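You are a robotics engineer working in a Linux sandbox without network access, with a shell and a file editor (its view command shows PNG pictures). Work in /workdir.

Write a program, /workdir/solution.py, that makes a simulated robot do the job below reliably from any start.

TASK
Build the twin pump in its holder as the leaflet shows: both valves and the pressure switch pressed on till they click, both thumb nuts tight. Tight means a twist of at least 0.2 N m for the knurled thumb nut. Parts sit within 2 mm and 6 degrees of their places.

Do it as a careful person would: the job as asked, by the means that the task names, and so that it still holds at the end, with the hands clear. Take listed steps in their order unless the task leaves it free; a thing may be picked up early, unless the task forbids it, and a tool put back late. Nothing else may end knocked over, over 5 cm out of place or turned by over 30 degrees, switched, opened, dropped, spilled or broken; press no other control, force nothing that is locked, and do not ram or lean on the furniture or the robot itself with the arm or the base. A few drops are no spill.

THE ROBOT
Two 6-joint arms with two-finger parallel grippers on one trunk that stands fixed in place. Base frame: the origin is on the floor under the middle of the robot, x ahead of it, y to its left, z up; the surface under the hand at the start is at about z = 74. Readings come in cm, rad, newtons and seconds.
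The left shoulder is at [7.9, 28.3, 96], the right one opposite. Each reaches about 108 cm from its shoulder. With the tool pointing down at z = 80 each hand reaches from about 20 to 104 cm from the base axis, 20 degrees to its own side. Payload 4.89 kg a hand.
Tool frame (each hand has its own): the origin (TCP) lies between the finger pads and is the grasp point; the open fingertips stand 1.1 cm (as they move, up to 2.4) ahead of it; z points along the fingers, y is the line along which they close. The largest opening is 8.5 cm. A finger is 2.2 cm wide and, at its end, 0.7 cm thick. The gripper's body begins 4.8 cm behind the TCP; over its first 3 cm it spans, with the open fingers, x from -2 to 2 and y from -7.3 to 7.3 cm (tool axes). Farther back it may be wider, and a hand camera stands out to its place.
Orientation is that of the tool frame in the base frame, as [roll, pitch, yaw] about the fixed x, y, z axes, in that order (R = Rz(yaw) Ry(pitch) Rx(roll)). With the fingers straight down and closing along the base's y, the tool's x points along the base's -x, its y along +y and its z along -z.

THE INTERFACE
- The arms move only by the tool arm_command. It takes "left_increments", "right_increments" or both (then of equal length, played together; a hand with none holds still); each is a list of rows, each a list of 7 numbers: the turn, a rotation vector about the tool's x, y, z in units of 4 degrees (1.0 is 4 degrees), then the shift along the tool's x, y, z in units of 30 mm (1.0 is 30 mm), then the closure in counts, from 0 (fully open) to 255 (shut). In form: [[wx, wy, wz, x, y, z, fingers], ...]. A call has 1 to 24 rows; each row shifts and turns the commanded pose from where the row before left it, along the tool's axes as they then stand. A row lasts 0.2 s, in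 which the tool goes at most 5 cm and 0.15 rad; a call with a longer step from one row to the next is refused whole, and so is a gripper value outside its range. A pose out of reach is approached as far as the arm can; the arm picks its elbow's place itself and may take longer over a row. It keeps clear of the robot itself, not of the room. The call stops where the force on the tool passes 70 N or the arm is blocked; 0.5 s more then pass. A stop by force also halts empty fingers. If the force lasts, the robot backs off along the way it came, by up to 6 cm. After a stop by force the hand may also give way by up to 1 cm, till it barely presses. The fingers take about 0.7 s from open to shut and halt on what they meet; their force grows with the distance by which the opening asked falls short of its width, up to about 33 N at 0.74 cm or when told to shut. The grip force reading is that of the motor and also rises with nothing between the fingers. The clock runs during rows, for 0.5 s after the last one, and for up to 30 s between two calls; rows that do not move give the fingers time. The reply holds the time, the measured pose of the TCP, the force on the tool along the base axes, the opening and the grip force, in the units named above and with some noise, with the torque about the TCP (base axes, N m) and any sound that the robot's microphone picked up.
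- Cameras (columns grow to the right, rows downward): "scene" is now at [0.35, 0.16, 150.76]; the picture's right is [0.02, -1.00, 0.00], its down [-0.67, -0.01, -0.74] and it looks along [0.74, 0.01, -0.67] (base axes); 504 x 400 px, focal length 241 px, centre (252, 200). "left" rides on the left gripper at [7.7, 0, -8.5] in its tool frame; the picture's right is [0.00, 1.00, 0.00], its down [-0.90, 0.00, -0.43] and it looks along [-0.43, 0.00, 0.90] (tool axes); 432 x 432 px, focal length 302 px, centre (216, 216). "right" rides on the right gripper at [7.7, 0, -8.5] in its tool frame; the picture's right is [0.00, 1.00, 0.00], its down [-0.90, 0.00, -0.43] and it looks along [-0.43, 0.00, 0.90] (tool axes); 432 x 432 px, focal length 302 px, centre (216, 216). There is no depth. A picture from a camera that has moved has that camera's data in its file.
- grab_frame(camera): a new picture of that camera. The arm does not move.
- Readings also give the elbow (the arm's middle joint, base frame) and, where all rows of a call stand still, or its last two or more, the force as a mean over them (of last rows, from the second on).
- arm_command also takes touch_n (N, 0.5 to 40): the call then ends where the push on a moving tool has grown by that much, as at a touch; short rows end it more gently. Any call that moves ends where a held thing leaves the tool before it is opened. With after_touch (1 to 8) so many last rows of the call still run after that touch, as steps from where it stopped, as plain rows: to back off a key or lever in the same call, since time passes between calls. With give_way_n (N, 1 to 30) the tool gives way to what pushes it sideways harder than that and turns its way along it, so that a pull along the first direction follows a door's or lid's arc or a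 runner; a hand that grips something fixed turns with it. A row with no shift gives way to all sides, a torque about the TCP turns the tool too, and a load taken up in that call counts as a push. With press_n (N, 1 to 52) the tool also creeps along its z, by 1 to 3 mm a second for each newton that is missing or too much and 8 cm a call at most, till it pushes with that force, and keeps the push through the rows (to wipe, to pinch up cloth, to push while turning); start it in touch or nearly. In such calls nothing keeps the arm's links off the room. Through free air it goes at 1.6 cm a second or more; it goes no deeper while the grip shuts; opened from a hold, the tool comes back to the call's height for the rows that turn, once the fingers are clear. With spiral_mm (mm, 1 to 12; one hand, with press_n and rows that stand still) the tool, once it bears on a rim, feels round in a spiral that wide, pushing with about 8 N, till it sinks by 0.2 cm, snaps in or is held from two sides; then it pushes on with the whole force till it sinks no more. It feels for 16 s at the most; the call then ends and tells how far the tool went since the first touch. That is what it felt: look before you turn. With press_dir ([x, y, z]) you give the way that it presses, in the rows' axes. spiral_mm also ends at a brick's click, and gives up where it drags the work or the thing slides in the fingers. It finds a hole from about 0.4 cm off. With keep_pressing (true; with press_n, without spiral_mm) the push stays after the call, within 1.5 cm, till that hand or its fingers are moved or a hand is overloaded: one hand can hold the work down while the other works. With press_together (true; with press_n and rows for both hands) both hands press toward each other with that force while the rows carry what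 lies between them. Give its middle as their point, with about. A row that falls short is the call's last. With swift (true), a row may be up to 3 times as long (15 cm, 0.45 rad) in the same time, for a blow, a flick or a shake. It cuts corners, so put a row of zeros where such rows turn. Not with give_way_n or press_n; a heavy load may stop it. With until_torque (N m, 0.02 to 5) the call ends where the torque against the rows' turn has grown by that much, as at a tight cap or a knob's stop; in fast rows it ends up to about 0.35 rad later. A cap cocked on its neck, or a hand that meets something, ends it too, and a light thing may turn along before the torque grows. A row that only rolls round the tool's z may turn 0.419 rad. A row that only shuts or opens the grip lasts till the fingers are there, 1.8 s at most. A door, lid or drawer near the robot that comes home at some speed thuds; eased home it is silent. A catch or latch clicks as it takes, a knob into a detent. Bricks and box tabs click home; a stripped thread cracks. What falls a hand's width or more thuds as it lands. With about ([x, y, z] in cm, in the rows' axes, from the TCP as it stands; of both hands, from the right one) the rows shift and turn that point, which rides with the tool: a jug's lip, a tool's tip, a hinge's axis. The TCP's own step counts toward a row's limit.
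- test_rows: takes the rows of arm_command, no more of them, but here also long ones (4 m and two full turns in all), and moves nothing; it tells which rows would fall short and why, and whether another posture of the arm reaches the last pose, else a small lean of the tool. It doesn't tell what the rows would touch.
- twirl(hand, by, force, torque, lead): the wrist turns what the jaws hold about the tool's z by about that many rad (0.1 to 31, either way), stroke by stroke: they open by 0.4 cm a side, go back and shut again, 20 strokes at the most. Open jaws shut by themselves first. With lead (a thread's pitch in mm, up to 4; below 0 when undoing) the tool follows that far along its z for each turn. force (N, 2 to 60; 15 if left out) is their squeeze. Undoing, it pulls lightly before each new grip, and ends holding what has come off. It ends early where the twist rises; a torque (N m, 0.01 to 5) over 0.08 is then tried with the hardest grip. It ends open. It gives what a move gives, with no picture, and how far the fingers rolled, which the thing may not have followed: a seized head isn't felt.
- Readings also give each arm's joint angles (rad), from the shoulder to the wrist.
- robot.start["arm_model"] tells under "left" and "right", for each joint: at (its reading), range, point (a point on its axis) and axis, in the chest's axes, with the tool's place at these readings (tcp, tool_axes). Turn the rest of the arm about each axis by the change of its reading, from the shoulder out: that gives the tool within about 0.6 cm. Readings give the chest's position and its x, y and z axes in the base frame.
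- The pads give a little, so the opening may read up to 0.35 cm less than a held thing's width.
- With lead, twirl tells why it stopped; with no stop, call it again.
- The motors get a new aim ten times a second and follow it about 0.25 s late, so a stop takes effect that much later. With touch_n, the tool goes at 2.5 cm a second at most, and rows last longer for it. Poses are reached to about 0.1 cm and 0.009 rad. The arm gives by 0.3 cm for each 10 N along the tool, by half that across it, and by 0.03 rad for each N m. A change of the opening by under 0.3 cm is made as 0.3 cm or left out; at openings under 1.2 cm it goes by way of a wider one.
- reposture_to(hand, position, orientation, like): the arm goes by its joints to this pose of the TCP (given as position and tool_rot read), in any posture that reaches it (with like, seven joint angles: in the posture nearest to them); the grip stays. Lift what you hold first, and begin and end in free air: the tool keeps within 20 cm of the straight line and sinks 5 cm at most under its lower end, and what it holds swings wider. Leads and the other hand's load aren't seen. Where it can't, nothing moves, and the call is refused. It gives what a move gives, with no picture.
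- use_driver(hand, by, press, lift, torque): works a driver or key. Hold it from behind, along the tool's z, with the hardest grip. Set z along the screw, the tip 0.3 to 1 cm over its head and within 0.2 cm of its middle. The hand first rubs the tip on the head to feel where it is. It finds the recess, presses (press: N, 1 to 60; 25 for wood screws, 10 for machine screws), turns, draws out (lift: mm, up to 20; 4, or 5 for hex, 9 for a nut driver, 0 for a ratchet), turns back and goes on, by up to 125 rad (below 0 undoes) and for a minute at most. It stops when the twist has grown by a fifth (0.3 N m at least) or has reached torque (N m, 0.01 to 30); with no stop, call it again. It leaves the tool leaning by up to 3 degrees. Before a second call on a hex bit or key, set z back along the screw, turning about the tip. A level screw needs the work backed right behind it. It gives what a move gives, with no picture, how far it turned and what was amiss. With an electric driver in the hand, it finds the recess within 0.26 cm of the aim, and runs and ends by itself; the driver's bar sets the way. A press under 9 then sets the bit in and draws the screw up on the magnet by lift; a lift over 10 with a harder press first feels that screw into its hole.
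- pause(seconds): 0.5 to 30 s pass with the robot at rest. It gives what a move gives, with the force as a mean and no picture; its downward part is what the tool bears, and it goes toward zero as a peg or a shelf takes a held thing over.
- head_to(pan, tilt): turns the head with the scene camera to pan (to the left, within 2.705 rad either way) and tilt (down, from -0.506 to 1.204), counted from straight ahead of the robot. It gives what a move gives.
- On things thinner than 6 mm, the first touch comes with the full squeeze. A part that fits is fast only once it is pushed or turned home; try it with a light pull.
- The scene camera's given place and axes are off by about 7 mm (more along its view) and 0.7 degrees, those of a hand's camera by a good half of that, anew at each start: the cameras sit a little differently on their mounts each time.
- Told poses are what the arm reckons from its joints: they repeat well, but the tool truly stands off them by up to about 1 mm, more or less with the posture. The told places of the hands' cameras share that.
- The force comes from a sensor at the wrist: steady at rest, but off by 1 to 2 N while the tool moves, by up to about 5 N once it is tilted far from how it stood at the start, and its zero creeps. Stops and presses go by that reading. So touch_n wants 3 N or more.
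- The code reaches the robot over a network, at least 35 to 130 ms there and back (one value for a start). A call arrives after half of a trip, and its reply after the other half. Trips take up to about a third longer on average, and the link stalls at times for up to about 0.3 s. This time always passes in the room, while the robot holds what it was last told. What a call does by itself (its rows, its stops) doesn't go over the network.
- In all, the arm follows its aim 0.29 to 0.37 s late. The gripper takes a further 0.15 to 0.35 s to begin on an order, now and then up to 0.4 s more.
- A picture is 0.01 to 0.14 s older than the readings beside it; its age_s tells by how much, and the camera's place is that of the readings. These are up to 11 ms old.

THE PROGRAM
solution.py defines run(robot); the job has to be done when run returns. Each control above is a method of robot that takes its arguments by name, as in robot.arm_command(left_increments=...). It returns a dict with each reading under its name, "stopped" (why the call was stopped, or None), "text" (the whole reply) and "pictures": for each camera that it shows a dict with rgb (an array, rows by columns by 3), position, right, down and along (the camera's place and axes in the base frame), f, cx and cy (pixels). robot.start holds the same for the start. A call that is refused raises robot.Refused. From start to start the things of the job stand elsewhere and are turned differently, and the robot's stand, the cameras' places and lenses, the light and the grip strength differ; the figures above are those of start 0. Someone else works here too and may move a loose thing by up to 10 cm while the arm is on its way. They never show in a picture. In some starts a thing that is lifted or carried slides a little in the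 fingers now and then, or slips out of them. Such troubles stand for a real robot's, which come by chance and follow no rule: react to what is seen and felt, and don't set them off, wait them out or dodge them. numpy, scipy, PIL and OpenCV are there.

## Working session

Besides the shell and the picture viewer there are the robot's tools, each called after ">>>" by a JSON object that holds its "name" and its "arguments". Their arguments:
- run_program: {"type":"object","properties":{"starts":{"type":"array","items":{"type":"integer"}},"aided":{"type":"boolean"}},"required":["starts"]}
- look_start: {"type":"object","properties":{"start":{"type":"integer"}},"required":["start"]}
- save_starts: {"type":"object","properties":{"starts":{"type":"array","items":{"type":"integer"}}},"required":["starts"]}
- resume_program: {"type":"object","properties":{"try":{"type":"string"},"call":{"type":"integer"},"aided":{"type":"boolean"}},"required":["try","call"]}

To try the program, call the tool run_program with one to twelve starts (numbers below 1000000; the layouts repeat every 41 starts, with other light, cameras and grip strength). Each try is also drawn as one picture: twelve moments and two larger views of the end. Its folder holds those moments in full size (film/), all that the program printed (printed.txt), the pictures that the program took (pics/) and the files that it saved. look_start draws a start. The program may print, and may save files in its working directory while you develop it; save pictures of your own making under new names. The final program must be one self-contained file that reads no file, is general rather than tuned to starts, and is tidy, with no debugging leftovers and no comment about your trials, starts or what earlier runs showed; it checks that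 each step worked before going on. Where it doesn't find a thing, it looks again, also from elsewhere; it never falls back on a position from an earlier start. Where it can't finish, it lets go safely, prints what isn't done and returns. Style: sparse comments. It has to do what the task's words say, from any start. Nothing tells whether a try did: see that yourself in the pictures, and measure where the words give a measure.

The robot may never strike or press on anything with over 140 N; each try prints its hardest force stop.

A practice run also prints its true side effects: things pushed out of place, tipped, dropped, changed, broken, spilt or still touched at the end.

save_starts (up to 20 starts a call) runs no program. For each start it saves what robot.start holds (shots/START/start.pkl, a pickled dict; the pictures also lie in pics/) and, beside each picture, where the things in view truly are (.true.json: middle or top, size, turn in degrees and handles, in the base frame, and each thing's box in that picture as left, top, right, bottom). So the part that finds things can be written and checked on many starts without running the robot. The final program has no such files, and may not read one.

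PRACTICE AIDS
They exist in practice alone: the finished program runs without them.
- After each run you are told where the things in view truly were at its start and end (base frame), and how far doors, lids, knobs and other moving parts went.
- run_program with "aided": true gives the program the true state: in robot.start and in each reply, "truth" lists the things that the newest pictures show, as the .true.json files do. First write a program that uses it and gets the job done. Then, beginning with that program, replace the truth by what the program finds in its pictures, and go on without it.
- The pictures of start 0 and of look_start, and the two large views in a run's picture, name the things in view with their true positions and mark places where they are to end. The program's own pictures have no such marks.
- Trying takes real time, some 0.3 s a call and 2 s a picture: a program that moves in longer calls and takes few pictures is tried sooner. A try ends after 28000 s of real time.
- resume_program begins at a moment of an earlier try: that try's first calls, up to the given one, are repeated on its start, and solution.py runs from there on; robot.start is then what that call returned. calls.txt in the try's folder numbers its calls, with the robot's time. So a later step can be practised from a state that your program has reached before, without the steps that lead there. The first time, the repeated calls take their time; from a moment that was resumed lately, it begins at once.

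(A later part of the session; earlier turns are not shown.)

```bash
cd /workdir && cat src/s4_arm.py
```

```text
# ---------------------------------------------------------------- the arms

DOWN = np.diag([-1.0, 1, -1, 1])
OPEN = 8.5


class Setback(Exception):
    """Something went wrong that another go may mend."""


class Unfinished(Exception):
    """The job cannot be finished."""


def tool_at(point, yaw, pitch=0.0):
    """Fingers down; at yaw 0 the camera is on the robot's side, and pitch leans the fingers away from it."""
    return shift(*point) @ turn(yaw * Z) @ turn(-pitch * Y) @ DOWN


def looking_at(point, distance, pitch, yaw):
    """The tool pose whose camera sees a point from pitch off the vertical, clear of the fingers."""
    pose = tool_at(point + distance * apply(turn(yaw * Z) @ turn(-pitch * Y), Z), yaw, pitch - CAMERA_PITCH + radians(6))
    return pose @ shift(*-CAMERA)


def yaw_and_lean(pose):
    quat = Rotation.from_matrix((pose @ DOWN)[:3, :3]).as_quat()
    yaw = 2 * np.arctan2(quat[2], quat[3])
    return yaw, rotation_of(turn(-yaw * Z) @ pose @ DOWN)


class Arm:
    def __init__(self, robot, hand):
        self.robot, self.hand = robot, hand
        self.side = 1 if hand == 'left' else -1
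        self.shoulder = np.array([6, 42 * self.side, 96])
        self.mount, self.offset = np.eye(4), np.zeros(3)  # corrections to the told places of camera and tool
        self.load = self.hold = self.sight = None  # the held thing, its pose in the tool frame, and its looks there
        self.clicked = False
        self.read(robot.start)
        self.aim, self.opening = self.pose, OPEN

    def read(self, reply):
        self.pose = shift(*reply[self.hand + '_position'] + self.offset)
        self.pose[:3, :3] = Rotation.from_euler('xyz', reply[self.hand + '_tool_rot']).as_matrix()
        self.width = reply[self.hand + '_grip_width']
        self.force = np.array(reply.get(self.hand + '_mean force', reply[self.hand + '_wrist_force']))
        self.stopped = reply.get('stopped') or ''
        self.clicked |= any(sound in str(reply.get('heard')) for sound in ('snap', 'click'))

    def joints(self, pose):
        """The heading of the arm's plane, the two wrist joints, and how far the arm is stretched."""
        wrist = pose[:3, 3] - 24.2 * pose[:3, 2]
        dx, dy, _ = wrist - self.shoulder
        heading = np.arctan2(dy, dx) + self.side * np.arcsin(min(1, 13.4 / np.hypot(dx, dy)))
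        ahead, across = turn(heading * Z)[:3, :2].T
        inner = wrist - 10 * unit(np.cross(pose[:3, 2], across))
        return heading, wrist, inner, np.hypot((inner - self.shoulder) @ ahead, inner[2] - self.shoulder[2])

    def roll(self, pose):
        return wrap(yaw_and_lean(pose)[0] - self.joints(pose)[0])

    def reaches(self, pose):
        return 22 < self.joints(pose)[3] < 80.8 and abs(self.roll(pose)) < radians(155) and self.side * pose[1, 3] > -24

    def bulk(self, pose, opening):
        """Points on the pads, and on the rest of the hand and under the wrist."""
        pads, body = hand_points(round(opening, 1))
        heading, wrist, inner, _ = self.joints(pose)
        outward = self.side * turn(heading * Z)[:3, 1]
        hubs = np.array([wrist, inner, inner + 7 * outward, inner + 14 * outward])
        belly = np.array([(x, y, -6) for x in (-4, -2, 0, 2, 4) for y in (-4, -2, 0, 2, 4)])
        return apply(pose, pads), np.vstack([apply(pose, body), (hubs[:, None] + belly).reshape(-1, 3)])

    def play(self, poses, **options):
        """Goes through the poses, a row each; returns why it stopped, if it did."""
        closure = float(np.clip(round(255 * (1 - self.opening / OPEN)), 0, 255))
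        for first in range(0, len(poses), 24):
            rows = []
            for pose in poses[first:first + 24]:
                step, self.aim = inv(self.aim) @ pose, pose
                rows.append([*map(float, np.degrees(rotation_of(step)) / 4), *map(float, step[:3, 3] / 3), closure])
            self.read(self.robot.arm_command(**{self.hand + '_increments': rows}, **options))
            if self.stopped or norm(self.aim[:3, 3] - self.pose[:3, 3]) > 1.5:
                self.aim = self.pose
            if self.load and ('left the tool' in self.stopped or self.width < self.opening + 0.25):
                self.let_go().fell = True
                raise Setback('it slipped out of the fingers')
            if self.stopped:
                return self.stopped
        return ''

    def let_go(self):
        thing, self.load = self.load, None
        thing.pose = self.pose @ self.hold
        return thing

    def line(self, start, goal, step):
        """Poses from start to goal that turn the way the wrist can."""
        (yaw0, lean0), (yaw1, lean1) = yaw_and_lean(start), yaw_and_lean(goal)
        sweep = self.roll(goal) + self.joints(goal)[0] - self.roll(start) - self.joints(start)[0]
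        sweep = wrap(yaw1 - yaw0) if abs(wrap(sweep)) < 0.2 else sweep
        way = goal[:3, 3] - start[:3, 3]
        count = int(np.ceil(max(norm(way) / step, np.hypot(sweep, norm(lean1 - lean0)) / 0.13, 0.01)))
        return [shift(*start[:3, 3] + t * way) @ turn((yaw0 + t * sweep) * Z) @ turn(lean0 + t * (lean1 - lean0)) @ DOWN
                for t in np.arange(1, count + 1) / count]

    def within_reach(self, pose):
        while self.joints(pose)[3] > 81.0:
            pose = shift(*0.2 * unit((self.shoulder - pose[:3, 3])[:2])) @ pose
        return pose

    def follow(self, corners, step):
        poses = [self.aim]
        for corner in corners:
            poses += self.line(poses[-1], self.within_reach(corner), step)
        if self.play(poses[1:] + poses[-1:]):
            raise Setback('the arm was stopped on its way')

    def move(self, goal, step=2.0):
        self.follow([goal], step)

    def rise(self, height, step=1.5):
        self.move(shift(z=height) @ self.aim, step)

    def travel(self, goal, relief):
        """Goes to a pose, over whatever stands in the way."""
        path = [self.aim] + self.line(self.aim, goal, 1.8)
        if self.load:  # parts are carried low
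            path[1:-1] = [shift(z=min(self.aim[2, 3], goal[2, 3]) - pose[2, 3]) @ pose for pose in path[1:-1]]
        heights = []
        for pose in path:
            points = [*self.bulk(pose, self.width), *self.bulk(pose, max(self.opening, 0))]
            if self.load:
                points.append(apply(pose @ self.hold, self.load.kind.shape.skin))
            heights.append(pose[2, 3] + max(0, 1.6 - relief.gap(np.vstack(points), 1.5)))
        heights = np.minimum(np.maximum.accumulate(heights), np.maximum.accumulate(heights[::-1])[::-1])
        near = np.abs(np.subtract.outer(*[np.arange(len(path))] * 2))
        heights = np.max(heights - 1.8 * np.maximum(near - 1, 0), 1)
        path = [shift(z=z - pose[2, 3]) @ pose for pose, z in zip(path, heights)]
        self.follow([path[0], *path[:-1:2], path[-1], path[-1], goal], 4.0)
        self.correct(goal, 0.2)

    def correct(self, goal, tolerance):
        """Nudges the aim until the measured pose is the goal."""
        for _ in range(3):
            error = inv(self.pose) @ goal
            if abs(error[:2, 3]).max() < tolerance and abs(error[2, 3]) < 0.2 and norm(rotation_of(error)) < tolerance / 8:
                break
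            self.move(self.aim @ error)
        self.aim = goal if norm(goal[:3, 3] - self.pose[:3, 3]) < 0.3 else self.pose

    def feel(self, goal, force, step=0.25):
        """Goes toward a pose until it touches; returns whether it did."""
        poses = self.line(self.aim, goal, step)
        start, way = self.aim, goal[:3, 3] - self.aim[:3, 3]
        stopped = self.play(poses + poses[-1:], touch_n=force)
        if stopped:
            self.aim = shift(*unit(way) * ((self.pose - start)[:3, 3] @ unit(way)) - way) @ goal
        return bool(stopped)

    def grip(self, opening):
        self.opening = opening
        self.play([self.aim])

    def press(self, force, **options):
        """Pushes along the tool, then eases off; returns why the push stopped, if it did."""
        stopped = self.play([self.aim] * 12, press_n=force, **options)
        sag = 0.05 * max(self.force[2], 0)
        self.aim = self.pose @ shift(z=sag)
        self.play([self.aim @ shift(z=-sag)])
        return stopped

    def click(self, forces):
        """Presses harder each time; returns whether something clicked."""
        for force in forces:
            if not self.clicked:
                self.press(force)
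        return self.clicked

    def view(self):
        picture = self.robot.grab_frame(camera=self.hand)['pictures'][self.hand]
        return View(picture, self.pose, self.width, self.mount)

    def take(self, thing, planned):
        """Notes how a thing sits in the shut fingers while it still rests where it lay."""
        x, _, z = apply(inv(self.pose) @ planned, 2 * Z) - 2 * Z
        x *= thing.kind not in (HOUSING, GASKET)  # their waists settle on the pads
        self.load, self.hold, self.sight = thing, shift(x, 0, z) @ inv(planned) @ thing.pose, None
        pose = self.pose @ self.hold
        for sight in sightings(thing.kind, pose, [self.view()], held=True):
            self.sight = sight if len(sight.trace(pose).points) > 15 else None

    def check_hold(self):
        """Looks how far the held thing has slid in the fingers since."""
        if not self.sight:
            return
        self.sight.view, seen, before = self.view(), [self.sight], self.pose @ self.hold
        pose = refine(slide(before, seen, 0, heights=np.arange(-1, 0.5, 0.04)), seen, PLUMB)
        if edge_score(pose, seen) < 0.3:
            raise Setback('it has turned in the fingers')
        if abs(pose - before)[2, 3] > 0.1 and edge_score(pose, seen) > edge_score(before, seen) + 0.15:
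            self.hold = inv(self.pose) @ shift(z=(pose - before)[2, 3]) @ before
```

```bash
cd /workdir && sed -n 1,380p src/s5_job.py
```

```text
# ---------------------------------------------------------------- grasps

@dataclass
class Grasp:
    cost: float
    arm: Arm
    pose: np.ndarray
    width: float
    opening: float
    square: bool  # whether the part can be fitted from this grasp


def righting(hold):
    """How the tool must lean for a thing so held to be upright, and what share of that it can over the table."""
    x, y, z = hold[:3, 2]
    lean = np.arctan2(np.hypot(x, y), -z) * unit(np.array([y, 1e-6 - x, 0]))
    return lean, 1 / max(1, norm(lean[:2] / radians([45, 42 if lean[1] > 0 else 55])))


def grasp_options(thing, arms):
    kind = thing.kind
    spins = radians(np.arange(0, 360, 15)) if kind.round else (0, pi)
    leans = [0] if kind.round else radians([0, 6, -6, 12, -12, 18, -18])
    places = [(grip, thing.pose @ shift(x, 0, grip.level) @ turn(grip.swing)) for grip in kind.grips for x in {grip.x, -grip.x}]
    for (grip, place), spin, pitch, lean in product(places, spins, radians(np.arange(-180, 180, 6)), leans):
        base = place @ tool_at(0 * Z, spin, pitch) @ turn(lean * X)
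        if base[2, 2] > -0.55 or abs(base[2, 1]) > (0.6 if pitch == 0 else 0.33):
            continue
        spare = grip is not kind.grips[0]
        crooked = spare or pitch != 0 or lean != 0
        needed, share = righting(inv(base) @ thing.pose)
        cost = 4.2 * crooked + spare + grip.x + (12 - 10 * share) * norm(needed)
        cost += 6 * abs(lean) + 2 * abs(base[2, 1]) + 0.7 * tilt_of(base @ DOWN)
        base = base @ shift(z=grip.depth - tip_lead(grip.width))
        for arm in arms:
            if arm.joints(base)[3] > 85:
                continue
            effort = 0.15 * abs(arm.roll(base) + arm.side * 0.8) + 0.02 * arm.joints(base)[3] + 0.3 * (arm is not arms[0])
            effort += sum(3 * np.exp(-(norm(rotation_of(inv(miss) @ base)) / 0.5) ** 2) for miss in thing.misses)
            for offset, back in product((0, 0.35, -0.35, 0.7, -0.7), (0, 0.12, 0.24, -0.3)[:3 + crooked]):
                yield Grasp(cost + effort + 1.5 * abs(offset) + 4 * back, arm, base @ shift(offset, 0, -back),
                            grip.width, 0.0, not crooked)


def best_grasp(thing, arms, relief):
    """The least awkward grasp that is in reach and clear of everything; None if there is none."""
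    best, local, shape = None, inv(thing.pose), thing.kind.shape
    for grasp in sorted(grasp_options(thing, arms), key=lambda g: g.cost):
        if best and grasp.cost >= best.cost:
            break
        pads, body = hand_points(round(grasp.width + 0.2, 1))[0], hand_points(round(grasp.width + 0.6, 1))[1]
        if (relief.gap(apply(grasp.pose, pads), 0.1) < 0.07 or not grasp.arm.reaches(grasp.pose)
                or relief.gap(apply(grasp.pose, body), 0.5) < 0.3
                or shape.distance(apply(local @ grasp.pose, pads)).min() < 0.02
                or shape.distance(apply(local @ grasp.pose, body)).min() < 0.25):
            continue
        blind = relief.blocks(thing.middle, apply(grasp.pose, CAMERA - 3 * Z))
        for extra, cost in ((1.6, 0.0), (1.0, 0.3), (0.5, 1.0)):
            pads, body = grasp.arm.bulk(grasp.pose, grasp.width + extra)
            if relief.gap(pads, 0.1) > 0.07 and relief.gap(body, 0.5) > 0.3:
                cramped = 1.0 * (relief.gap(pads, 0.5) < 0.07) + 1.0 * (relief.gap(body, 1.5) < 1)
                cost += grasp.cost + 1.5 * blind + cramped * (1 + 2 * len(thing.misses))
                if not best or cost < best.cost:
                    best = Grasp(cost, grasp.arm, grasp.pose, grasp.width, grasp.width + extra, grasp.square)
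    return best


# ---------------------------------------------------------------- the job

class Job:
    def __init__(self, robot):
        self.robot = robot
        self.arms = [Arm(robot, 'left'), Arm(robot, 'right')]  # the one at work comes first
        self.ground = np.full((2, 2), TABLE + 15, np.float32)
        self.loose, self.pump = [], []
        self.close = []  # the views of the thing inspected last
        self.todo = list(STEPS)

    def others(self, thing=None):
        held = [arm.load for arm in self.arms]
        return [t for t in self.pump + self.loose if t is not thing and t not in held]

    def relief(self, without=None, cell=0.1):
        return Relief(self.others(without), self.ground, cell)

    def park(self, arm):
        arm.travel(tool_at([45, 45 * arm.side, 100], 0), self.relief(cell=0.5))

    def go(self, arm, pose):
        if arm is not self.arms[0]:
            self.park(self.arms[0])
            self.arms.reverse()
        arm.travel(pose, self.relief(cell=0.5))

    def look(self, arm, pose):
        arm.opening = OPEN
        self.go(arm, pose)
        return arm.view()

    # ------------------------------------------------------------ finding

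    def scan(self, yaw=0.0):
        """Pictures of the whole table."""
        views = []
        for arm in list(self.arms):
            columns = [45, 27, 9]
            for x, pitch in ((48, 0), (62, 0), (76, 0), (88, radians(15))):
                for y in columns:
                    pose = shift(x, y * arm.side, 96) @ turn(-pitch * Y) @ tool_at([0, 0, 0], yaw * arm.side)
                    views.append(self.look(arm, arm.within_reach(pose)))
                columns.reverse()
        return views

    def survey(self):
        """Finds the holder, corrects both cameras on it and maps the table."""
        self.park(self.arms[1])
        for yaw in (0, -1, 1):
            views = self.scan(yaw)
            close = [] if self.pump else self.find_holder(views)
            if self.pump:
                self.loose += find_things(views + close, [75, 0], (42, 60), self.others())
                self.ground = ground_heights(views, self.others()) if close else self.ground
                if len(self.loose) == sum(kind.count for kind in KINDS):
                    return
        if not self.pump:
            raise Unfinished('the holder was not found')

    def find_holder(self, views):
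        """Returns the close views taken of it, if it was found."""
        options = [standing(HOLDER, pose, views, span=1.5) for pose in blobs(HOLDER, views, [72, 0], (30, 45), TABLE, 3)]
        for holder in sorted((t for t in options if t.score > 0.15), key=lambda t: -t.score)[:2]:
            close = self.calibrate_on(holder)
            if close:
                self.pump = [holder]
                return close
        return []

    def calibrate_on(self, holder):
        views, places = [], {}
        for arm in list(self.arms):
            poses = [looking_at(apply(holder.pose, 4 * Z), distance, radians(pitch), radians(yaw)) for distance, pitch, yaw in
                     ((25, 20, 0), (25, 35, 60), (24, 18, 125), (26, 40, 0), (25, 35, -60), (24, 18, -125))]
            own = [self.look(arm, pose) for pose in poses if arm.reaches(pose)]
            arm.mount[:] = np.eye(4)
            if len(own) < 3:
                return []
            holder.pose, score = calibrate(arm.mount, own, holder.pose)
            if score < 0.55:
                arm.mount[:] = np.eye(4)
                return []
            views, places[arm] = views + own, holder.pose[:3, 3]
        for arm in self.arms:
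            arm.offset = holder.pose[:3, 3] - places[arm]
        return views

    def views_of(self, point, distance, count, without=None):
        """Pictures of a place from different sides, as far as reach and the things around allow."""
        relief, options = self.relief(without, 0.5), []
        solid = self.relief(cell=0.5)
        for arm, (far, pitch, cost), yaw in product(
                self.arms, ((0, 28, 0), (5, 28, 0.6), (3, 14, 0.8), (5, 42, 1.0), (10, 25, 1.4), (10, 52, 2)), radians(np.arange(0, 360, 20))):
            pose = looking_at(point, distance + far, radians(pitch), yaw)
            if arm.reaches(pose) and solid.gap(np.vstack(arm.bulk(pose, OPEN)), 1.5) > 1.6:
                eye = apply(pose, CAMERA)
                effort = 0.15 * abs(arm.roll(pose) - arm.roll(arm.pose)) + 0.02 * norm((point - arm.shoulder)[:2])
                options.append((cost + 4 * relief.blocks(point, eye) + effort, arm, pose, unit(eye - point)))
        views, rays = [], []
        while options and len(views) < count:
            def price(option):
                alike = sum(max(0, 0.15 + 0.2 * count - norm(option[3] - ray)) for ray in rays)
                return option[0] + 8 * alike + (3 if views else 0.3) * (option[1] is not self.arms[0])
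            _, arm, pose, ray = min(options, key=price)
            views.append(self.look(arm, pose))
            rays.append(ray)
        return views

    def inspect(self, thing):
        """Measures a thing closely; returns whether it is there."""
        self.close = self.views_of(thing.middle, 17 if thing.kind.round else 21, 3 if thing.fell else 2, thing)
        found = recognise(thing, self.close, self.others(thing), self.relief(thing)) if self.close else None
        if found:
            thing.pose, thing.score, thing.fell = found.pose, found.score, False
        return bool(found)

    def remap(self, views, centre, span):
        """Finds the loose things of an area anew."""
        inside = [t for t in self.loose if (abs(t.middle - centre)[:2] < np.subtract(span, 2)).all()]
        gone = [t for t in inside if standing(t.kind, t.pose, views, self.others(t), 0.3).score < 0.25]
        self.loose = [t for t in self.loose if t not in gone]
        for thing in find_things(views, centre, span, self.others()):
            thing.fell = True
            self.loose.append(thing)

    def candidates(self, kind, last):
        """Where a part of this kind may be, the likeliest first, looking ever farther afield."""
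        def known():
            near = last.middle if last else self.pump[0].middle
            return sorted((t for t in self.loose if t.kind is kind), key=lambda t: norm(t.middle - near))

        def search(views, centre, span):
            before = list(self.loose)
            self.remap(views, centre, span)
            yield from (t for t in known() if t not in before)
            for place in lumps(kind, views, centre, max(span), self.others(), self.relief(), 3):
                self.loose.append(Thing(kind, shift(*place - kind.shape.middle), fell=True))
                yield self.loose[-1]

        first = [last] if last else known()[:1]
        yield from first
        for thing in first:
            centre = np.append(thing.middle[:2], TABLE + 1)
            yield from search(self.views_of(centre, 30, 3), centre, (18, 18))
        for yaw in (0, -1, 1):
            yield from search(self.scan(yaw), np.array([73, 0, TABLE]), (45, 62))
            yield from known()

    def locate(self, kind, last=None):
        if last and last.fell:
            points = apply(last.pose, kind.shape.skin)
            last.pose = shift(z=-self.relief(last).gap(points, 0.1)) @ last.pose
        for thing in self.candidates(kind, last):
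            if self.inspect(thing):
                return thing
            self.loose.remove(thing)
        raise Unfinished(f'no {kind.name} was found')

    # ------------------------------------------------------------ handling

    def pick(self, thing):
        """Takes a thing up; returns whether it can be fitted from that grasp."""
        grasp = best_grasp(thing, self.arms, self.relief(thing))
        if not grasp:
            self.clear_round(thing)
            raise Setback('there was no room to take it')
        arm, kind, goal = grasp.arm, thing.kind, grasp.pose
        arm.opening = grasp.opening
        self.go(arm, arm.within_reach(goal @ shift(z=-3)))
        seen = sightings(kind, thing.pose, [arm.view()], others=self.others(thing))
        if seen:
            now = rated(kind, refine(slide(thing.pose, seen, 0.2), seen), seen)
            if now.score < 0.25 or (now.score > 0.5 and norm(now.middle - thing.middle) > 0.35):
                thing.misses += (goal,)
                raise Setback('it is not where it was')
        blocked = arm.feel(goal, 8, 0.5) and norm((arm.pose - goal)[:3, 3]) > 0.25
        if not blocked:
            arm.grip(max(grasp.width - 1, 0.2))
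        if blocked or not grasp.width - 0.45 < arm.width < max(grip.width for grip in kind.grips) + 0.45:
            thing.misses += (goal,)
            arm.grip(grasp.opening)
            arm.move(arm.aim @ shift(z=-3))
            raise Setback('the fingers met something' if blocked else 'the fingers missed it')
        arm.take(thing, goal)
        if arm.feel(shift(z=2) @ arm.aim, 14 if kind is MOTOR else 5, 0.5):
            arm.feel(goal, 8)
            self.release(arm, 1.0).misses += (goal,)
            raise Setback('it is caught')
        thing.misses = ()
        return grasp.square and arm.width < grasp.width + 0.3

    def clear_round(self, thing):
        """Moves the nearest loose part away from a thing."""
        def gap(other):
            return thing.kind.shape.distance(apply(inv(thing.pose) @ other.pose, other.kind.shape.skin)).min()

        for other in sorted((t for t in self.loose if t is not thing and t.kind.grips and gap(t) < 4), key=gap):
            if self.inspect(other) and best_grasp(other, self.arms, self.relief(other)):
                self.pick(other)
                self.set_down(self.arms[0])
                return

    def release(self, arm, extra):
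        thing = arm.let_go()
        arm.grip(arm.width + extra)
        arm.move(arm.aim @ shift(z=-3 if thing.kind.round or arm.aim[2, 2] < -0.9 else -7), 1.0)
        return thing

    def resting_poses(self, arm, relief):
        """Tool poses that stand the held part on the table, the most upright and handiest first."""
        shape, here = arm.load.kind.shape, (arm.pose @ arm.hold)[:3, 3]
        lean, share = righting(arm.hold)
        room = min(shape.radius, 4) + 2.5 + shape.radius * (share < 0.8)
        spots = np.array([(x, y * arm.side, TABLE) for x in range(48, 88, 2) for y in range(-12, 48, 2)], float)
        spots = spots[relief.over(spots, round(min(shape.radius, 4) + 2.5)) > -0.1]
        crowded = (relief.over(spots + 5 * Z, 12) < 0) | (relief.over(spots, round(room)) < -0.1)
        climbs = relief.over(np.linspace([*here[:2], TABLE], spots, 40) + 4 * Z, 0.5).min(0) < 0
        order = norm(spots - here, axis=1) + 30 * crowded + 25 * climbs
        order += 5 * np.maximum(norm((spots - arm.shoulder)[:, :2], axis=1) - 82, 0)
        for part in (1, 0.85, 0.7, 0.4, 0):
            tilt = norm(lean) * (1 - part * share)
            if arm.load.kind in DRUMS and radians(50) < tilt < pi / 2:
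                tilt = pi / 2
            lying = turn(inv(arm.hold)[:3, :3] @ unit(lean) * tilt)
            lying = shift(z=-apply(lying, shape.skin)[:, 2].min()) @ lying @ inv(arm.hold)
            pads, body = (apply(lying, points)[:, 2].min() for points in hand_points(round(arm.width + 1.5, 1)))
            for spot in spots[np.argsort(order)] if pads > -0.6 and body > 0.3 else ():
                poses = [shift(*spot - min(pads, 0) * Z) @ turn(yaw * Z) @ lying for yaw in radians(np.arange(0, 360, 20))]
                yield from sorted(filter(arm.reaches, poses), key=lambda pose: abs(arm.roll(pose) - arm.roll(arm.pose)))

    def set_down(self, arm):
        relief = self.relief(cell=0.5)
        for pose in self.resting_poses(arm, relief):
            if (relief.gap(arm.bulk(pose, arm.width + 1.5)[1], 1.5) > 0.2
                    and relief.gap(apply(pose @ arm.hold, arm.load.kind.shape.skin), 2.5) > -0.1):
                self.go(arm, shift(z=1.7) @ pose)
                force, extra = (20, 1.0) if arm.load.kind is MOTOR else (4, 1.5)
                arm.feel(shift(z=-0.03) @ pose, force)
                self.release(arm, extra).fell = True
                return
        raise Unfinished('there is no room to put a part down')

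    # ------------------------------------------------------------ fitting

    def seat(self, step, views=()):
        """The pose at which the part is home; with views, as they show its guide."""
        nominal, rise = apply(self.pump[0].pose, [step.place, 0, step.height]), 0
        guide = min((t for t in self.pump if t.kind is step.guide), key=lambda t: norm((t.middle - nominal)[:2]))
        kind, along = guide.kind, yaw_of(self.pump[0].pose)
        spot = np.array([0 if kind.round else step.place * np.sign(np.cos(yaw_of(guide.pose) - along)), 0, kind.face])
        seen = [Sighting(view, kind.shape, guide.pose, self.others(guide)) for view in views]
        seen = [s for s in seen if len(s.near(spot, max(step.kind.shape.radius + 0.5, 2.5 * kind.round)).points) > 25]
        if len(seen) > 1:
            pose = slide(guide.pose, seen, 0.3, heights=(-0.1, 0, 0.1))
            pose = refine(pose, seen, PARALLEL if step.kind.round else UPRIGHT)
            if edge_score(pose, seen) > 0.35 and abs(pose - guide.pose)[2, 3] < 0.3:
                rise, guide.pose = (pose - guide.pose)[2, 3], levelled(pose, guide.pose[2, 3])
        along += 0 if kind.round else wrap(yaw_of(guide.pose) - along, pi)
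        return shift(*apply(guide.pose, spot)[:2], nominal[2] + rise) @ turn(along * Z)

    def measure_seat(self, step):
        if step.guide is not HOLDER:
            self.seat(step, self.views_of(apply(self.seat(step), Z), 17 if step.kind.round else 21, 2))

    def seated(self, thing, step, proud, leeway):
        """Whether the thing is in its seat, where it may yet stand proud by so much."""
        if norm((self.seat(step) - thing.pose)[:3, 3]) > 1.5:
            return False
        error = inv(self.seat(step, self.close)) @ thing.pose
        return (norm(error[:2, 3]) < leeway + (0.17 if step.kind in (WOBBLE, DIAPHRAGM, PLATE) else 0.25)
                and -0.35 - leeway < error[2, 3] < proud + leeway + 0.25 and tilt_of(error) < radians(5) + leeway / 4)

    def tool_for(self, arm, step, seat):
        """The tool pose at which the held part is home, with the hand between the studs."""
        want = yaw_of(seat) + pi / 2 * (step.kind is GASKET)
        want = min((want, want + pi), key=lambda yaw: abs(arm.roll(tool_at(seat[:3, 3], yaw))))
        spin = wrap(want - yaw_and_lean(seat @ inv(arm.hold))[0])
        return seat @ turn((spin if step.kind.round else pi * round(spin / pi)) * Z) @ inv(arm.hold)

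    def line_up(self, arm, step, seat):
        """Brings the part over its seat, after a look at its hold from beside the pump."""
        over = shift(z=step.entry + 1.7) @ self.tool_for(arm, step, seat)
        poses = [over @ shift(*aside) for aside in ([(5, 0), (-7, 0)] if step.kind is GASKET else [(0, 6.5), (0, -6.5)])]
        self.go(arm, min(poses, key=lambda p: norm((p - arm.pose)[:3, 3]) + 100 * (not arm.reaches(p))))
        arm.check_hold()
        self.go(arm, shift(z=step.entry + 0.45) @ self.tool_for(arm, step, seat))

    def lower(self, arm, step, seat):
        """Lowers the part by feel; returns whether it got into its seat."""
        def left():
            return (arm.pose @ arm.hold - seat)[2, 3] - step.short

        def sink(*forces):
            for force in forces:
                if left() > 0.15:
                    arm.feel(shift(z=-left() - 0.4) @ arm.aim, force)

        sink(*(4, 7) if step.kind.round else (4, 8, 12))
        if step.kind is VALVE:
            return left() < 0.6
        if left() > 0.2 and step.kind.round:
            found = 'sank' in arm.press(8, spiral_mm=3)
            sink(4)
            if found and left() < 0.4:
                return True
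        if left() > 0.2:
            arm.check_hold()
        return left() < 0.3

    def insert(self, arm, step):
```

```bash
cd /workdir && sed -n 381,900p src/s5_job.py; cat dev/hook.py; cat dev/mk
```

```text
        """Puts the held part into its seat; returns whether it clicked there."""
        seat, arm.clicked = self.seat(step), False
        self.line_up(arm, step, seat)
        for nudge in [(0, 0)] + [(0.13, 0), (-0.13, 0), (0, 0.13), (0, -0.13)] * (not step.kind.round):
            over = shift(z=step.entry + 0.45) @ self.tool_for(arm, step, seat) @ shift(*nudge)
            if any(nudge):
                arm.rise(over[2, 3] - arm.pose[2, 3])
            arm.correct(over, 0.055)
            if self.lower(arm, step, seat):
                arm.click((20, 30) if step.kind is VALVE else ())
                self.release(arm, 0.9).pose = shift(z=step.short * (step.kind is NUT)) @ seat
                return arm.clicked and step.kind is not NUT
        arm.rise(step.entry + 1)
        self.set_down(arm)
        self.measure_seat(step)
        raise Setback('it does not go in')

    def tool_over(self, arm, thing, height):
        yaw = yaw_of(self.pump[0].pose)
        poses = [tool_at(thing.pose[:3, 3] + height * Z, yaw + k * pi) for k in (0, 1)]
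        return min(poses, key=lambda pose: abs(arm.roll(pose)))

    def click_home(self, arm, thing):
        """Presses on the thing with shut fingertips; returns whether it clicked."""
        top, arm.clicked = self.tool_over(arm, thing, thing.kind.shape.top + tip_lead(0)), False
        arm.grip(0)
        self.go(arm, shift(z=1.7) @ top)
        arm.feel(shift(z=-0.4) @ top, 4)
        arm.click((25, 38, 52))
        arm.rise(3)
        return arm.clicked

    def tighten(self, arm, nut):
        """Runs the nut down; returns whether it got tight."""
        rim = NUT.grips[0]
        grip = self.tool_over(arm, nut, rim.level - rim.depth + tip_lead(rim.width))
        arm.opening = rim.width + 1.2
        self.go(arm, shift(z=2.5) @ grip)
        arm.feel(grip, 8, 0.5)
        for _ in range(4):
            arm.read(self.robot.twirl(hand=arm.hand, by=31, lead=1.0, torque=0.3))
            arm.aim = arm.pose
            if arm.stopped:
                break
        tight = 'rose to the torque' in arm.stopped
        nut.pose = shift(z=max((arm.pose - grip)[2, 3], -0.6)) @ nut.pose
        arm.grip(rim.width + 1.2)
        arm.rise(3)
        return tight

    def fit(self, step):
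        """Brings a part to its seat and fastens it, looking after each action at what came of it."""
        fasten = {VALVE: self.click_home, SWITCH: self.click_home, NUT: self.tighten}.get(step.kind)
        thing, fast, pressed, leeway = None, False, False, -0.05
        self.measure_seat(step)
        for _ in range(24):
            try:
                self.free_hands()
                if fast:
                    self.inspect(thing)
                else:
                    thing = self.locate(step.kind, thing if thing in self.loose else None)
                slack = fasten and not fast
                home = self.seated(thing, step, step.short if slack else 0, max(leeway, 0))
                if home and not slack:
                    self.loose.remove(thing)
                    self.pump.append(Thing(step.kind, levelled(thing.pose, TABLE + step.height)))
                    return
                if home and not pressed:
                    fast, pressed = fasten(self.arms[0], thing), step.kind is not NUT
                elif fast:
                    thing.fell, leeway = True, min(leeway + 0.05, 0.2)
                elif self.pick(thing):
                    fast, pressed = self.insert(self.arms[0], step), False
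                    leeway = min(leeway + 0.05, 0.2)  # each time the hand feels it home, the pictures count less
            except Setback as setback:
                print(f'{step.kind.name}: {setback}; trying again')
        raise Unfinished(f'the {step.kind.name} would not go home')

    def free_hands(self):
        if self.arms[0].load:
            self.set_down(self.arms[0])

    def walled_in(self, thing):
        """Whether a part lies where the growing pump will leave no room to take it."""
        holder = self.pump[0].pose
        gap = HOLDER.shape.distance(apply(inv(holder) @ thing.pose, thing.kind.shape.skin)).min()
        if gap > 4 or thing.kind in (BOARD, MOTOR):
            return False
        built = [Thing(s.kind, holder @ shift(s.place, 0, s.height)) for s in STEPS]
        earlier = built[:[t.kind for t in built].index(thing.kind) + thing.kind.count - 1]
        grasp = best_grasp(thing, self.arms, Relief(self.others(thing) + earlier, self.ground))
        return not (grasp and grasp.square)

    def make_room(self):
        for thing in [t for t in self.loose if self.walled_in(t)]:
            for _ in range(6):
                try:
                    self.free_hands()
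                    thing = self.locate(thing.kind, thing if thing in self.loose else None)
                    if not self.walled_in(thing):
                        break
                    self.pick(thing)
                except Setback as setback:
                    print(f'{thing.kind.name}: {setback}; trying again')

    def build(self):
        self.survey()
        self.make_room()
        while self.todo:
            self.fit(self.todo[0])
            self.todo.pop(0)

    def stand_clear(self):
        arm = self.arms[0]
        for _ in range(3):
            with suppress(Unfinished, Setback, self.robot.Refused):
                self.free_hands()
                arm.opening = OPEN
                self.park(arm)
                return


def run(robot):
    job = Job(robot)
    try:
        job.build()
        print('The pump is built.')
    except (Unfinished, Setback, robot.Refused) as trouble:
        print(f'Stopped: {trouble}. Not done: ' + ', '.join(step.kind.name for step in job.todo))
    job.stand_clear()


# ======== development hook
import builtins,pickle,time,traceback,sys
np.set_printoptions(precision=2,suppress=True,linewidth=200)
_LOG=open('log.txt','w');_S=dict(t=0,n=0,calls=0,truth=None)
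def log(*a): builtins.print(f"{_S['t']:.0f}#{_S['calls']}",*a,file=_LOG,flush=True)
def print(*a):
    log('PRINT',*a)
    if 'trying again' not in a[0]: builtins.print(a[0][:90])
def ps(T): return f"{T[:3,3]} y{np.degrees(yaw_of(T)):.1f} t{np.degrees(tilt_of(T)):.1f}"
def ts(T):
    y,l=yaw_and_lean(T);return f"{T[:3,3]} y{np.degrees(wrap(y)):.1f} l{np.degrees(l[:2]).round(1)}"
def hs(H): return f"{H[:3,3]} up{np.degrees(H[:2,2]).round(1)} y{np.degrees(wrap(yaw_of(H),pi/2)):.1f}"
def tru(kind,p):
    key={'motor unit':'motor unit','pump head':'pump head','thumb nut':'nut'}.get(kind.name,kind.name)
    c=[t for t in _S['truth'] or [] if key in t['name']]
    if not c: return ''
    t=min(c,key=lambda t:norm(np.array(t['centre'][:2])-p[:2]))
    return f"TRUE {t['centre'][:2]} {t['foot_top_z'][0]} y{t['yaw']:.0f} t{t['tilt']}"
def wrapm(cls,name,after=None,before=None):
    f=getattr(cls,name) if cls else globals()[name]
    def g(*a,**k):
        if before: before(*a,**k)
        r=f(*a,**k)
        if after: after(r,*a,**k)
        return r
    setattr(cls,name,g) if cls else globals().__setitem__(name,g)
def _read(r,s,rep):
    _S['t']=rep['clock'];_S['calls']+=rep is not s.robot.start
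    if (s.stopped and 'changed by as much' not in s.stopped) or rep.get('heard'): log('   !',s.hand,s.stopped[:230],rep.get('heard') or '',rep.get('fingers rolled',''),ts(s.pose),s.width,s.force)
    _S['rep']=rep
    if 'strokes' in rep or 'spiral' in rep['text']: builtins.print(_S['t'],rep['text'],file=open('texts.txt','a'))
wrapm(Arm,'read',_read)
def _view(s):
    rep=s.robot.grab_frame(camera=s.hand);pic=rep['pictures'][s.hand];_S['truth']=rep.get('truth');_S['calls']+=1
    v=View(pic,s.pose,s.width,s.mount);v.n=_S['n'];_S['n']+=1
    f=sys._getframe(1);tag=f.f_code.co_name if f.f_code.co_name!='look' else f.f_back.f_code.co_name
    J=_S['job'];tl=lambda L:[(t.kind.name,t.pose,t.fell) for t in L]
    pickle.dump(dict(pic=dict(pic,rgb=cv2.imencode('.png',pic['rgb'])[1]),tool=s.pose,w=s.width,mount=s.mount,cam=s.hand,tag=tag,truth=_S['truth'],pump=tl(J.pump),loose=tl(J.loose),load=s.load and s.load.kind.name,hold=s.hold),open(f'v{v.n:03d}.pkl','wb'))
    return v
Arm.view=_view
wrapm(Job,'__init__',lambda r,s,robot:_S.update(job=s))
wrapm(None,'calibrate',lambda r,m,v,h:log('calibrated',ps(r[0]),round(r[1],2),m[:3,3],np.degrees(rotation_of(m))))
def _surv(r,s):
    np.save('ground.npy',s.ground);log('MAP',len(s.loose),'; '.join(f'{t.kind.name} {t.pose[:2,3].round()} {t.score:.2f}' for t in s.loose if t.score<.55),'MISSING',[k.name for k in KINDS if sum(t.kind is k for t in s.loose)<k.count])
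wrapm(Job,'survey',_surv)
wrapm(Job,'fit',before=lambda s,st:log('==',st.kind.name,st.place))
wrapm(None,'recognise',lambda r,g,V,*a:log(' seen',[v.n for v in V],g.kind.name,'fell'*bool(g.fell),r and f'{ps(r.pose)} s{r.score:.2f}',tru(g.kind,(r or g).middle)))
wrapm(None,'find_things',lambda r,V,c,sp,k:len(k)>1 and log(' found',V[0].n,V[-1].n,'; '.join(f'{t.kind.name} {t.pose[:2,3].round()} {t.score:.2f}' for t in r)))
wrapm(None,'best_grasp',lambda g,t,*a:log(' grasp',t.kind.name,g and f'{g.arm.hand} c{g.cost:.1f} {ts(g.pose)} open{g.opening:.1f} {"square" if g.square else "CROOKED"}'))
wrapm(Arm,'take',lambda r,a,t,g:log(' held',_S['n']-1,hs(a.hold),'w',a.width))
wrapm(Arm,'check_hold',lambda r,a:log(' hover',_S['n']-1,'SLID '+hs(a.hold) if a.hold is not _S['h0'] else '','world',ps(a.pose@a.hold),tru(a.load.kind,a.pose[:3,3])),lambda a:_S.update(h0=a.hold))
wrapm(Job,'seat',lambda r,*a:_S.update(seat=r))
wrapm(Job,'measure_seat',lambda r,s,st:log(' seat',_S['n']-2,ps(_S['seat']),'moved',(_S['seat']-_S['seat0'])[:3,3]),lambda s,st:_S.update(seat0=s.seat(st)))
wrapm(Job,'lower',lambda r,s,a,st,h:log(' lower','ok' if r else 'STUCK',(a.pose@a.hold-h)[:3,3],'F',a.force))
wrapm(Job,'seated',lambda r,s,t,st,*l:t.pose[2,3]>74.5 and norm((s.pump[0].pose-t.pose)[:2,3])<8 and log(' SEATED' if r else ' NOT SEATED',ps(inv(_S['seat'])@t.pose)))
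wrapm(Arm,'press',lambda r,s,f,**k:log(' SPIRAL' if k else ' press',f,s.pose[:3,3],(s.pose-_S['p0'])[:3,3],s.force),lambda s,f,**k:_S.update(p0=s.pose))
wrapm(Arm,'feel',lambda r,s,g,f,st=.25:r and st==.5 and log(' TOUCH',(s.pose-g)[:3,3],s.force,_S['rep'][s.hand+'_torque'],s.stopped[30:200]))
wrapm(Job,'set_down',lambda r,s,a:log(' set down',ts(a.pose)))
_run=run
def run(robot):
    t=time.process_time()
    try: (globals().get('experiment') or _run)(robot)
    except Exception: log(traceback.format_exc());builtins.print('CRASH')
    log('END cpu',round(time.process_time()-t))
#!/bin/bash
cd /workdir; cat src/s[0-9]*.py dev/hook.py $@ > solution.py
```

```bash
cd /workdir/dev && cat t17.py; echo ------; cat t8.py; echo -----; cat ed.py; cat ev; ls ../runs | tail -30
```

```text
# seated-diaphragm cases
from lib import *
ims=[]
for run,ns in [('028_start20',[125,126]),('028_start20',[128,129]),('028_start22',[134,135]),('023_start23',[137,138]),('021_start9',[118,119])]:
    k=DIAPHRAGM;V=[newview(run,n) for n in ns];G=np.load(rundir(run)+'/ground.npy')
    g=max([x for x in V[0].loose if x.kind is k],key=lambda t:t.pose[2,3]);oth=[x for x in V[0].pump+V[0].loose if x is not g]
    r=recognise(g,V,oth,Relief(oth,G));t=truth_of(V[0],k,g.middle);print(run,g.pose[:3,3],r.pose[:3,3],round(np.degrees(tilt_of(r.pose))),round(r.score,2),t['centre'],t['tilt'])
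    ims+=[draw(v,[edges_of(r,v)],z=3,crop=340,at=g.middle) for v in V]
save('t',tile(ims[::2]+ims[1::2],5))
------
# recognise benchmark: caches all inspections of the given runs; prints those that disagree with the truth
from lib import *
from lib import _nv
from multiprocessing import Pool
cv2.setNumThreads(1)
def one(run):
  rng=np.random.default_rng(0);out=[];n=0;G=np.load(rundir(run)+'/ground.npy')
  for ns,rest in events(run,'seen'):
    k=next(k for k in KINDS if rest.strip().startswith(k.name))
    if 'None' in rest or 'TRUE' not in rest or (ONLY and not any(o in k.name for o in ONLY)): continue
    p=np.array(re.search(r'\[(.*?)\]',rest)[1].split(),float);V=[newview(run,n) for n in ns];t=truth_of(V[-1],k,p+k.shape.middle)
    T=shift(*t['centre'][:2],t['foot_top_z'][0])@turn(radians(t['yaw'])*Z)
    if t['tilt']>2 or norm((T[:3,3]-p)[:2])>1: continue
    oth=[x for x in V[0].pump+V[0].loose if not(x.kind is k and norm((x.pose-T)[:2,3])<2)]
    e=.15 if T[2,3]>76 else .5
    t0=time.time();r=recognise(Thing(k,shift(*rng.uniform(-e,e,3)*[1,1,.3])@T@turn(rng.uniform(-.1,.1)*e*Z),fell=FELL),V,oth,Relief(oth,G));n+=1
    if not r or norm((r.pose-T)[:2,3])>.17 or abs((r.pose-T)[2,3])>.2 or tilt_of(r.pose)>0.01 or r.score<.55: out.append(f'{run} {ns} {k.name} {T[2,3]} '+(f'{(r.pose-T)[:3,3].round(2)} t{np.degrees(tilt_of(r.pose)):.0f} s{r.score:.2f}' if r else 'None'))
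  return out,n
FELL='fell' in sys.argv;ONLY=[a[2:] for a in sys.argv if a[:2]=='k=']
runs=[d.split('/')[-1] for a in sys.argv[1:] for d in sorted(glob.glob(f'/workdir/runs/{a}*')) if '021_start7' not in d]
R=Pool(2).map(one,runs,1)
for o,n in R: o and print(*o,sep='\n')
print(sum(n for _,n in R))
-----
def sub(f,a,b,n=1):
    p=f if '/' in f else __import__('glob').glob(f'/workdir/src/{f}*.py')[0];s=open(p).read()
    assert s.count(a)==n,(s.count(a),a)
    open(p,'w').write(s.replace(a,b))
def between(f,a,b,new):
    p=f if '/' in f else __import__('glob').glob(f'/workdir/src/{f}*.py')[0];s=open(p).read()
    assert s.count(a)==1,(s.count(a),a)
    i=s.index(a);j=s.index(b,i+1) if b else len(s)
    open(p,'w').write(s[:i]+new+s[j:])
#!/bin/bash
for d in /workdir/runs/$1_*; do echo "## ${d##*/} $(grep -c 'snap' $d/log.txt) snaps $(grep -c 'rose to the torque' $d/log.txt) tight"; grep -h "trying again\|Stopped\|STUCK\|NOT SEATED\|TOUCH\|Error\|SPIRAL\|MISSING \['" $d/log.txt | sed 's/; trying again//; s/PRINT //; s/  */ /g' | cut -c1-100; done
024_start10
024_start11
024_start13
024_start21
024_start4
024_start5
025_start10
025_start11
025_start13
025_start21
025_start4
025_start5
026_start10
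026_start21
026_start5
027_start10
027_start21
027_start5
028_start10
028_start11
028_start13
028_start14
028_start16
028_start17
028_start20
028_start21
028_start22
028_start24
028_start43
028_start64
```

```bash
cd /workdir/dev && time python3 t17.py && time python3 t8.py 028 k=diaphragm | tail -30; ./ev 028
```

```text
028_start20 [74.622 -2.209 83.8  ] [74.566 -2.301 84.253] 9 0.65 [74.5, -2.2, 84.4] 0
028_start20 [74.566 -2.301 84.253] [74.515 -2.277 84.24 ] 11 0.62 [74.5, -2.2, 84.4] 0
028_start22 [69.546 -7.668 83.8  ] [69.593 -8.064 84.393] 0 0.62 [69.6, -7.9, 84.8] 17
023_start23 [74.651 -2.745 83.8  ] [74.497 -2.954 84.068] 0 0.63 [74.5, -3.0, 84.4] 0
021_start9 [ 69.559 -12.325  83.8  ] [ 69.532 -12.209  84.537] 0 0.58 [69.4, -12.1, 84.4] 0
028_start20 [140, 141] diaphragm 83.8 [-0.04  0.07  0.22] t0 s0.64
028_start43 [153, 154] diaphragm 83.8 [-0.05 -0.04  0.22] t0 s0.68
54
## 028_start10 3 snaps 2 tight
272#131 drive hub: it is not where it was
1277#575 NOT SEATED [ 0.14 -0.25 0.05] y-4.8 t0.0
## 028_start11 3 snaps 2 tight
## 028_start13 3 snaps 2 tight
482#239 bearing: it slipped out of the fingers
625#311 wobble plate: it is not where it was
860#427 SPIRAL 8 [69.33 -7.8 87.03] [-0.11 0.18 -0.12] [ 0.4 -1.5 -0.5]
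## 028_start14 3 snaps 2 tight
## 028_start16 3 snaps 2 tight
## 028_start17 3 snaps 2 tight
371#182 bearing: it slipped out of the fingers
749#366 diaphragm: it slipped out of the fingers
867#428 valve plate: it slipped out of the fingers
1700#683 SPIRAL 8 [69.19 5.04 90.58] [-0.33 -0.08 -0.52] [3.2 2.1 0.2]
## 028_start20 3 snaps 2 tight
738#343 SPIRAL 8 [74.59 -2.24 86.59] [-0.07 -0.04 -0.54] [-0.2 -0.9 0.7]
748#349 NOT SEATED [-0.05 0.01 0.51] y6.2 t8.5
760#355 diaphragm: the fingers missed it
766#359 NOT SEATED [-0.03 0.04 0.44] y6.9 t10.7
784#366 diaphragm: the fingers missed it
1781#687 SPIRAL 8 [74.55 -4.97 90.88] [-0.03 0.03 -0.23] [0.7 1.1 0.1]
## 028_start21 3 snaps 2 tight
509#254 bearing: it is not where it was
## 028_start22 3 snaps 2 tight
579#293 drive housing: it slipped out of the fingers
736#364 SPIRAL 8 [69.63 -8.24 87.47] [ 0.12 -0.4 0.34] [ 0.1 -0.4 -0.4]
746#371 NOT SEATED [-0.1 -0.09 0.54] y2.2 t0.0
785#385 SPIRAL 8 [69.63 -8.07 87.14] [ 0.05 -0.07 -0.06] [-0.8 3.4 0.8]
786#387 lower STUCK [ 0.11 -0.05 0.49] F [ 0. 0.5 -0.1]
805#397 diaphragm: it does not go in
## 028_start24 3 snaps 2 tight
## 028_start43 3 snaps 2 tight
## 028_start64 3 snaps 2 tight
760#382 SPIRAL 8 [74.53 2.6 87.05] [ 0.08 -0.33 -0.16] [-0.3 -0.5 -0.4]
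real	0m4.088s
user	0m3.961s
sys	0m0.356s

real	0m7.510s
user	0m13.324s
sys	0m0.878s
```

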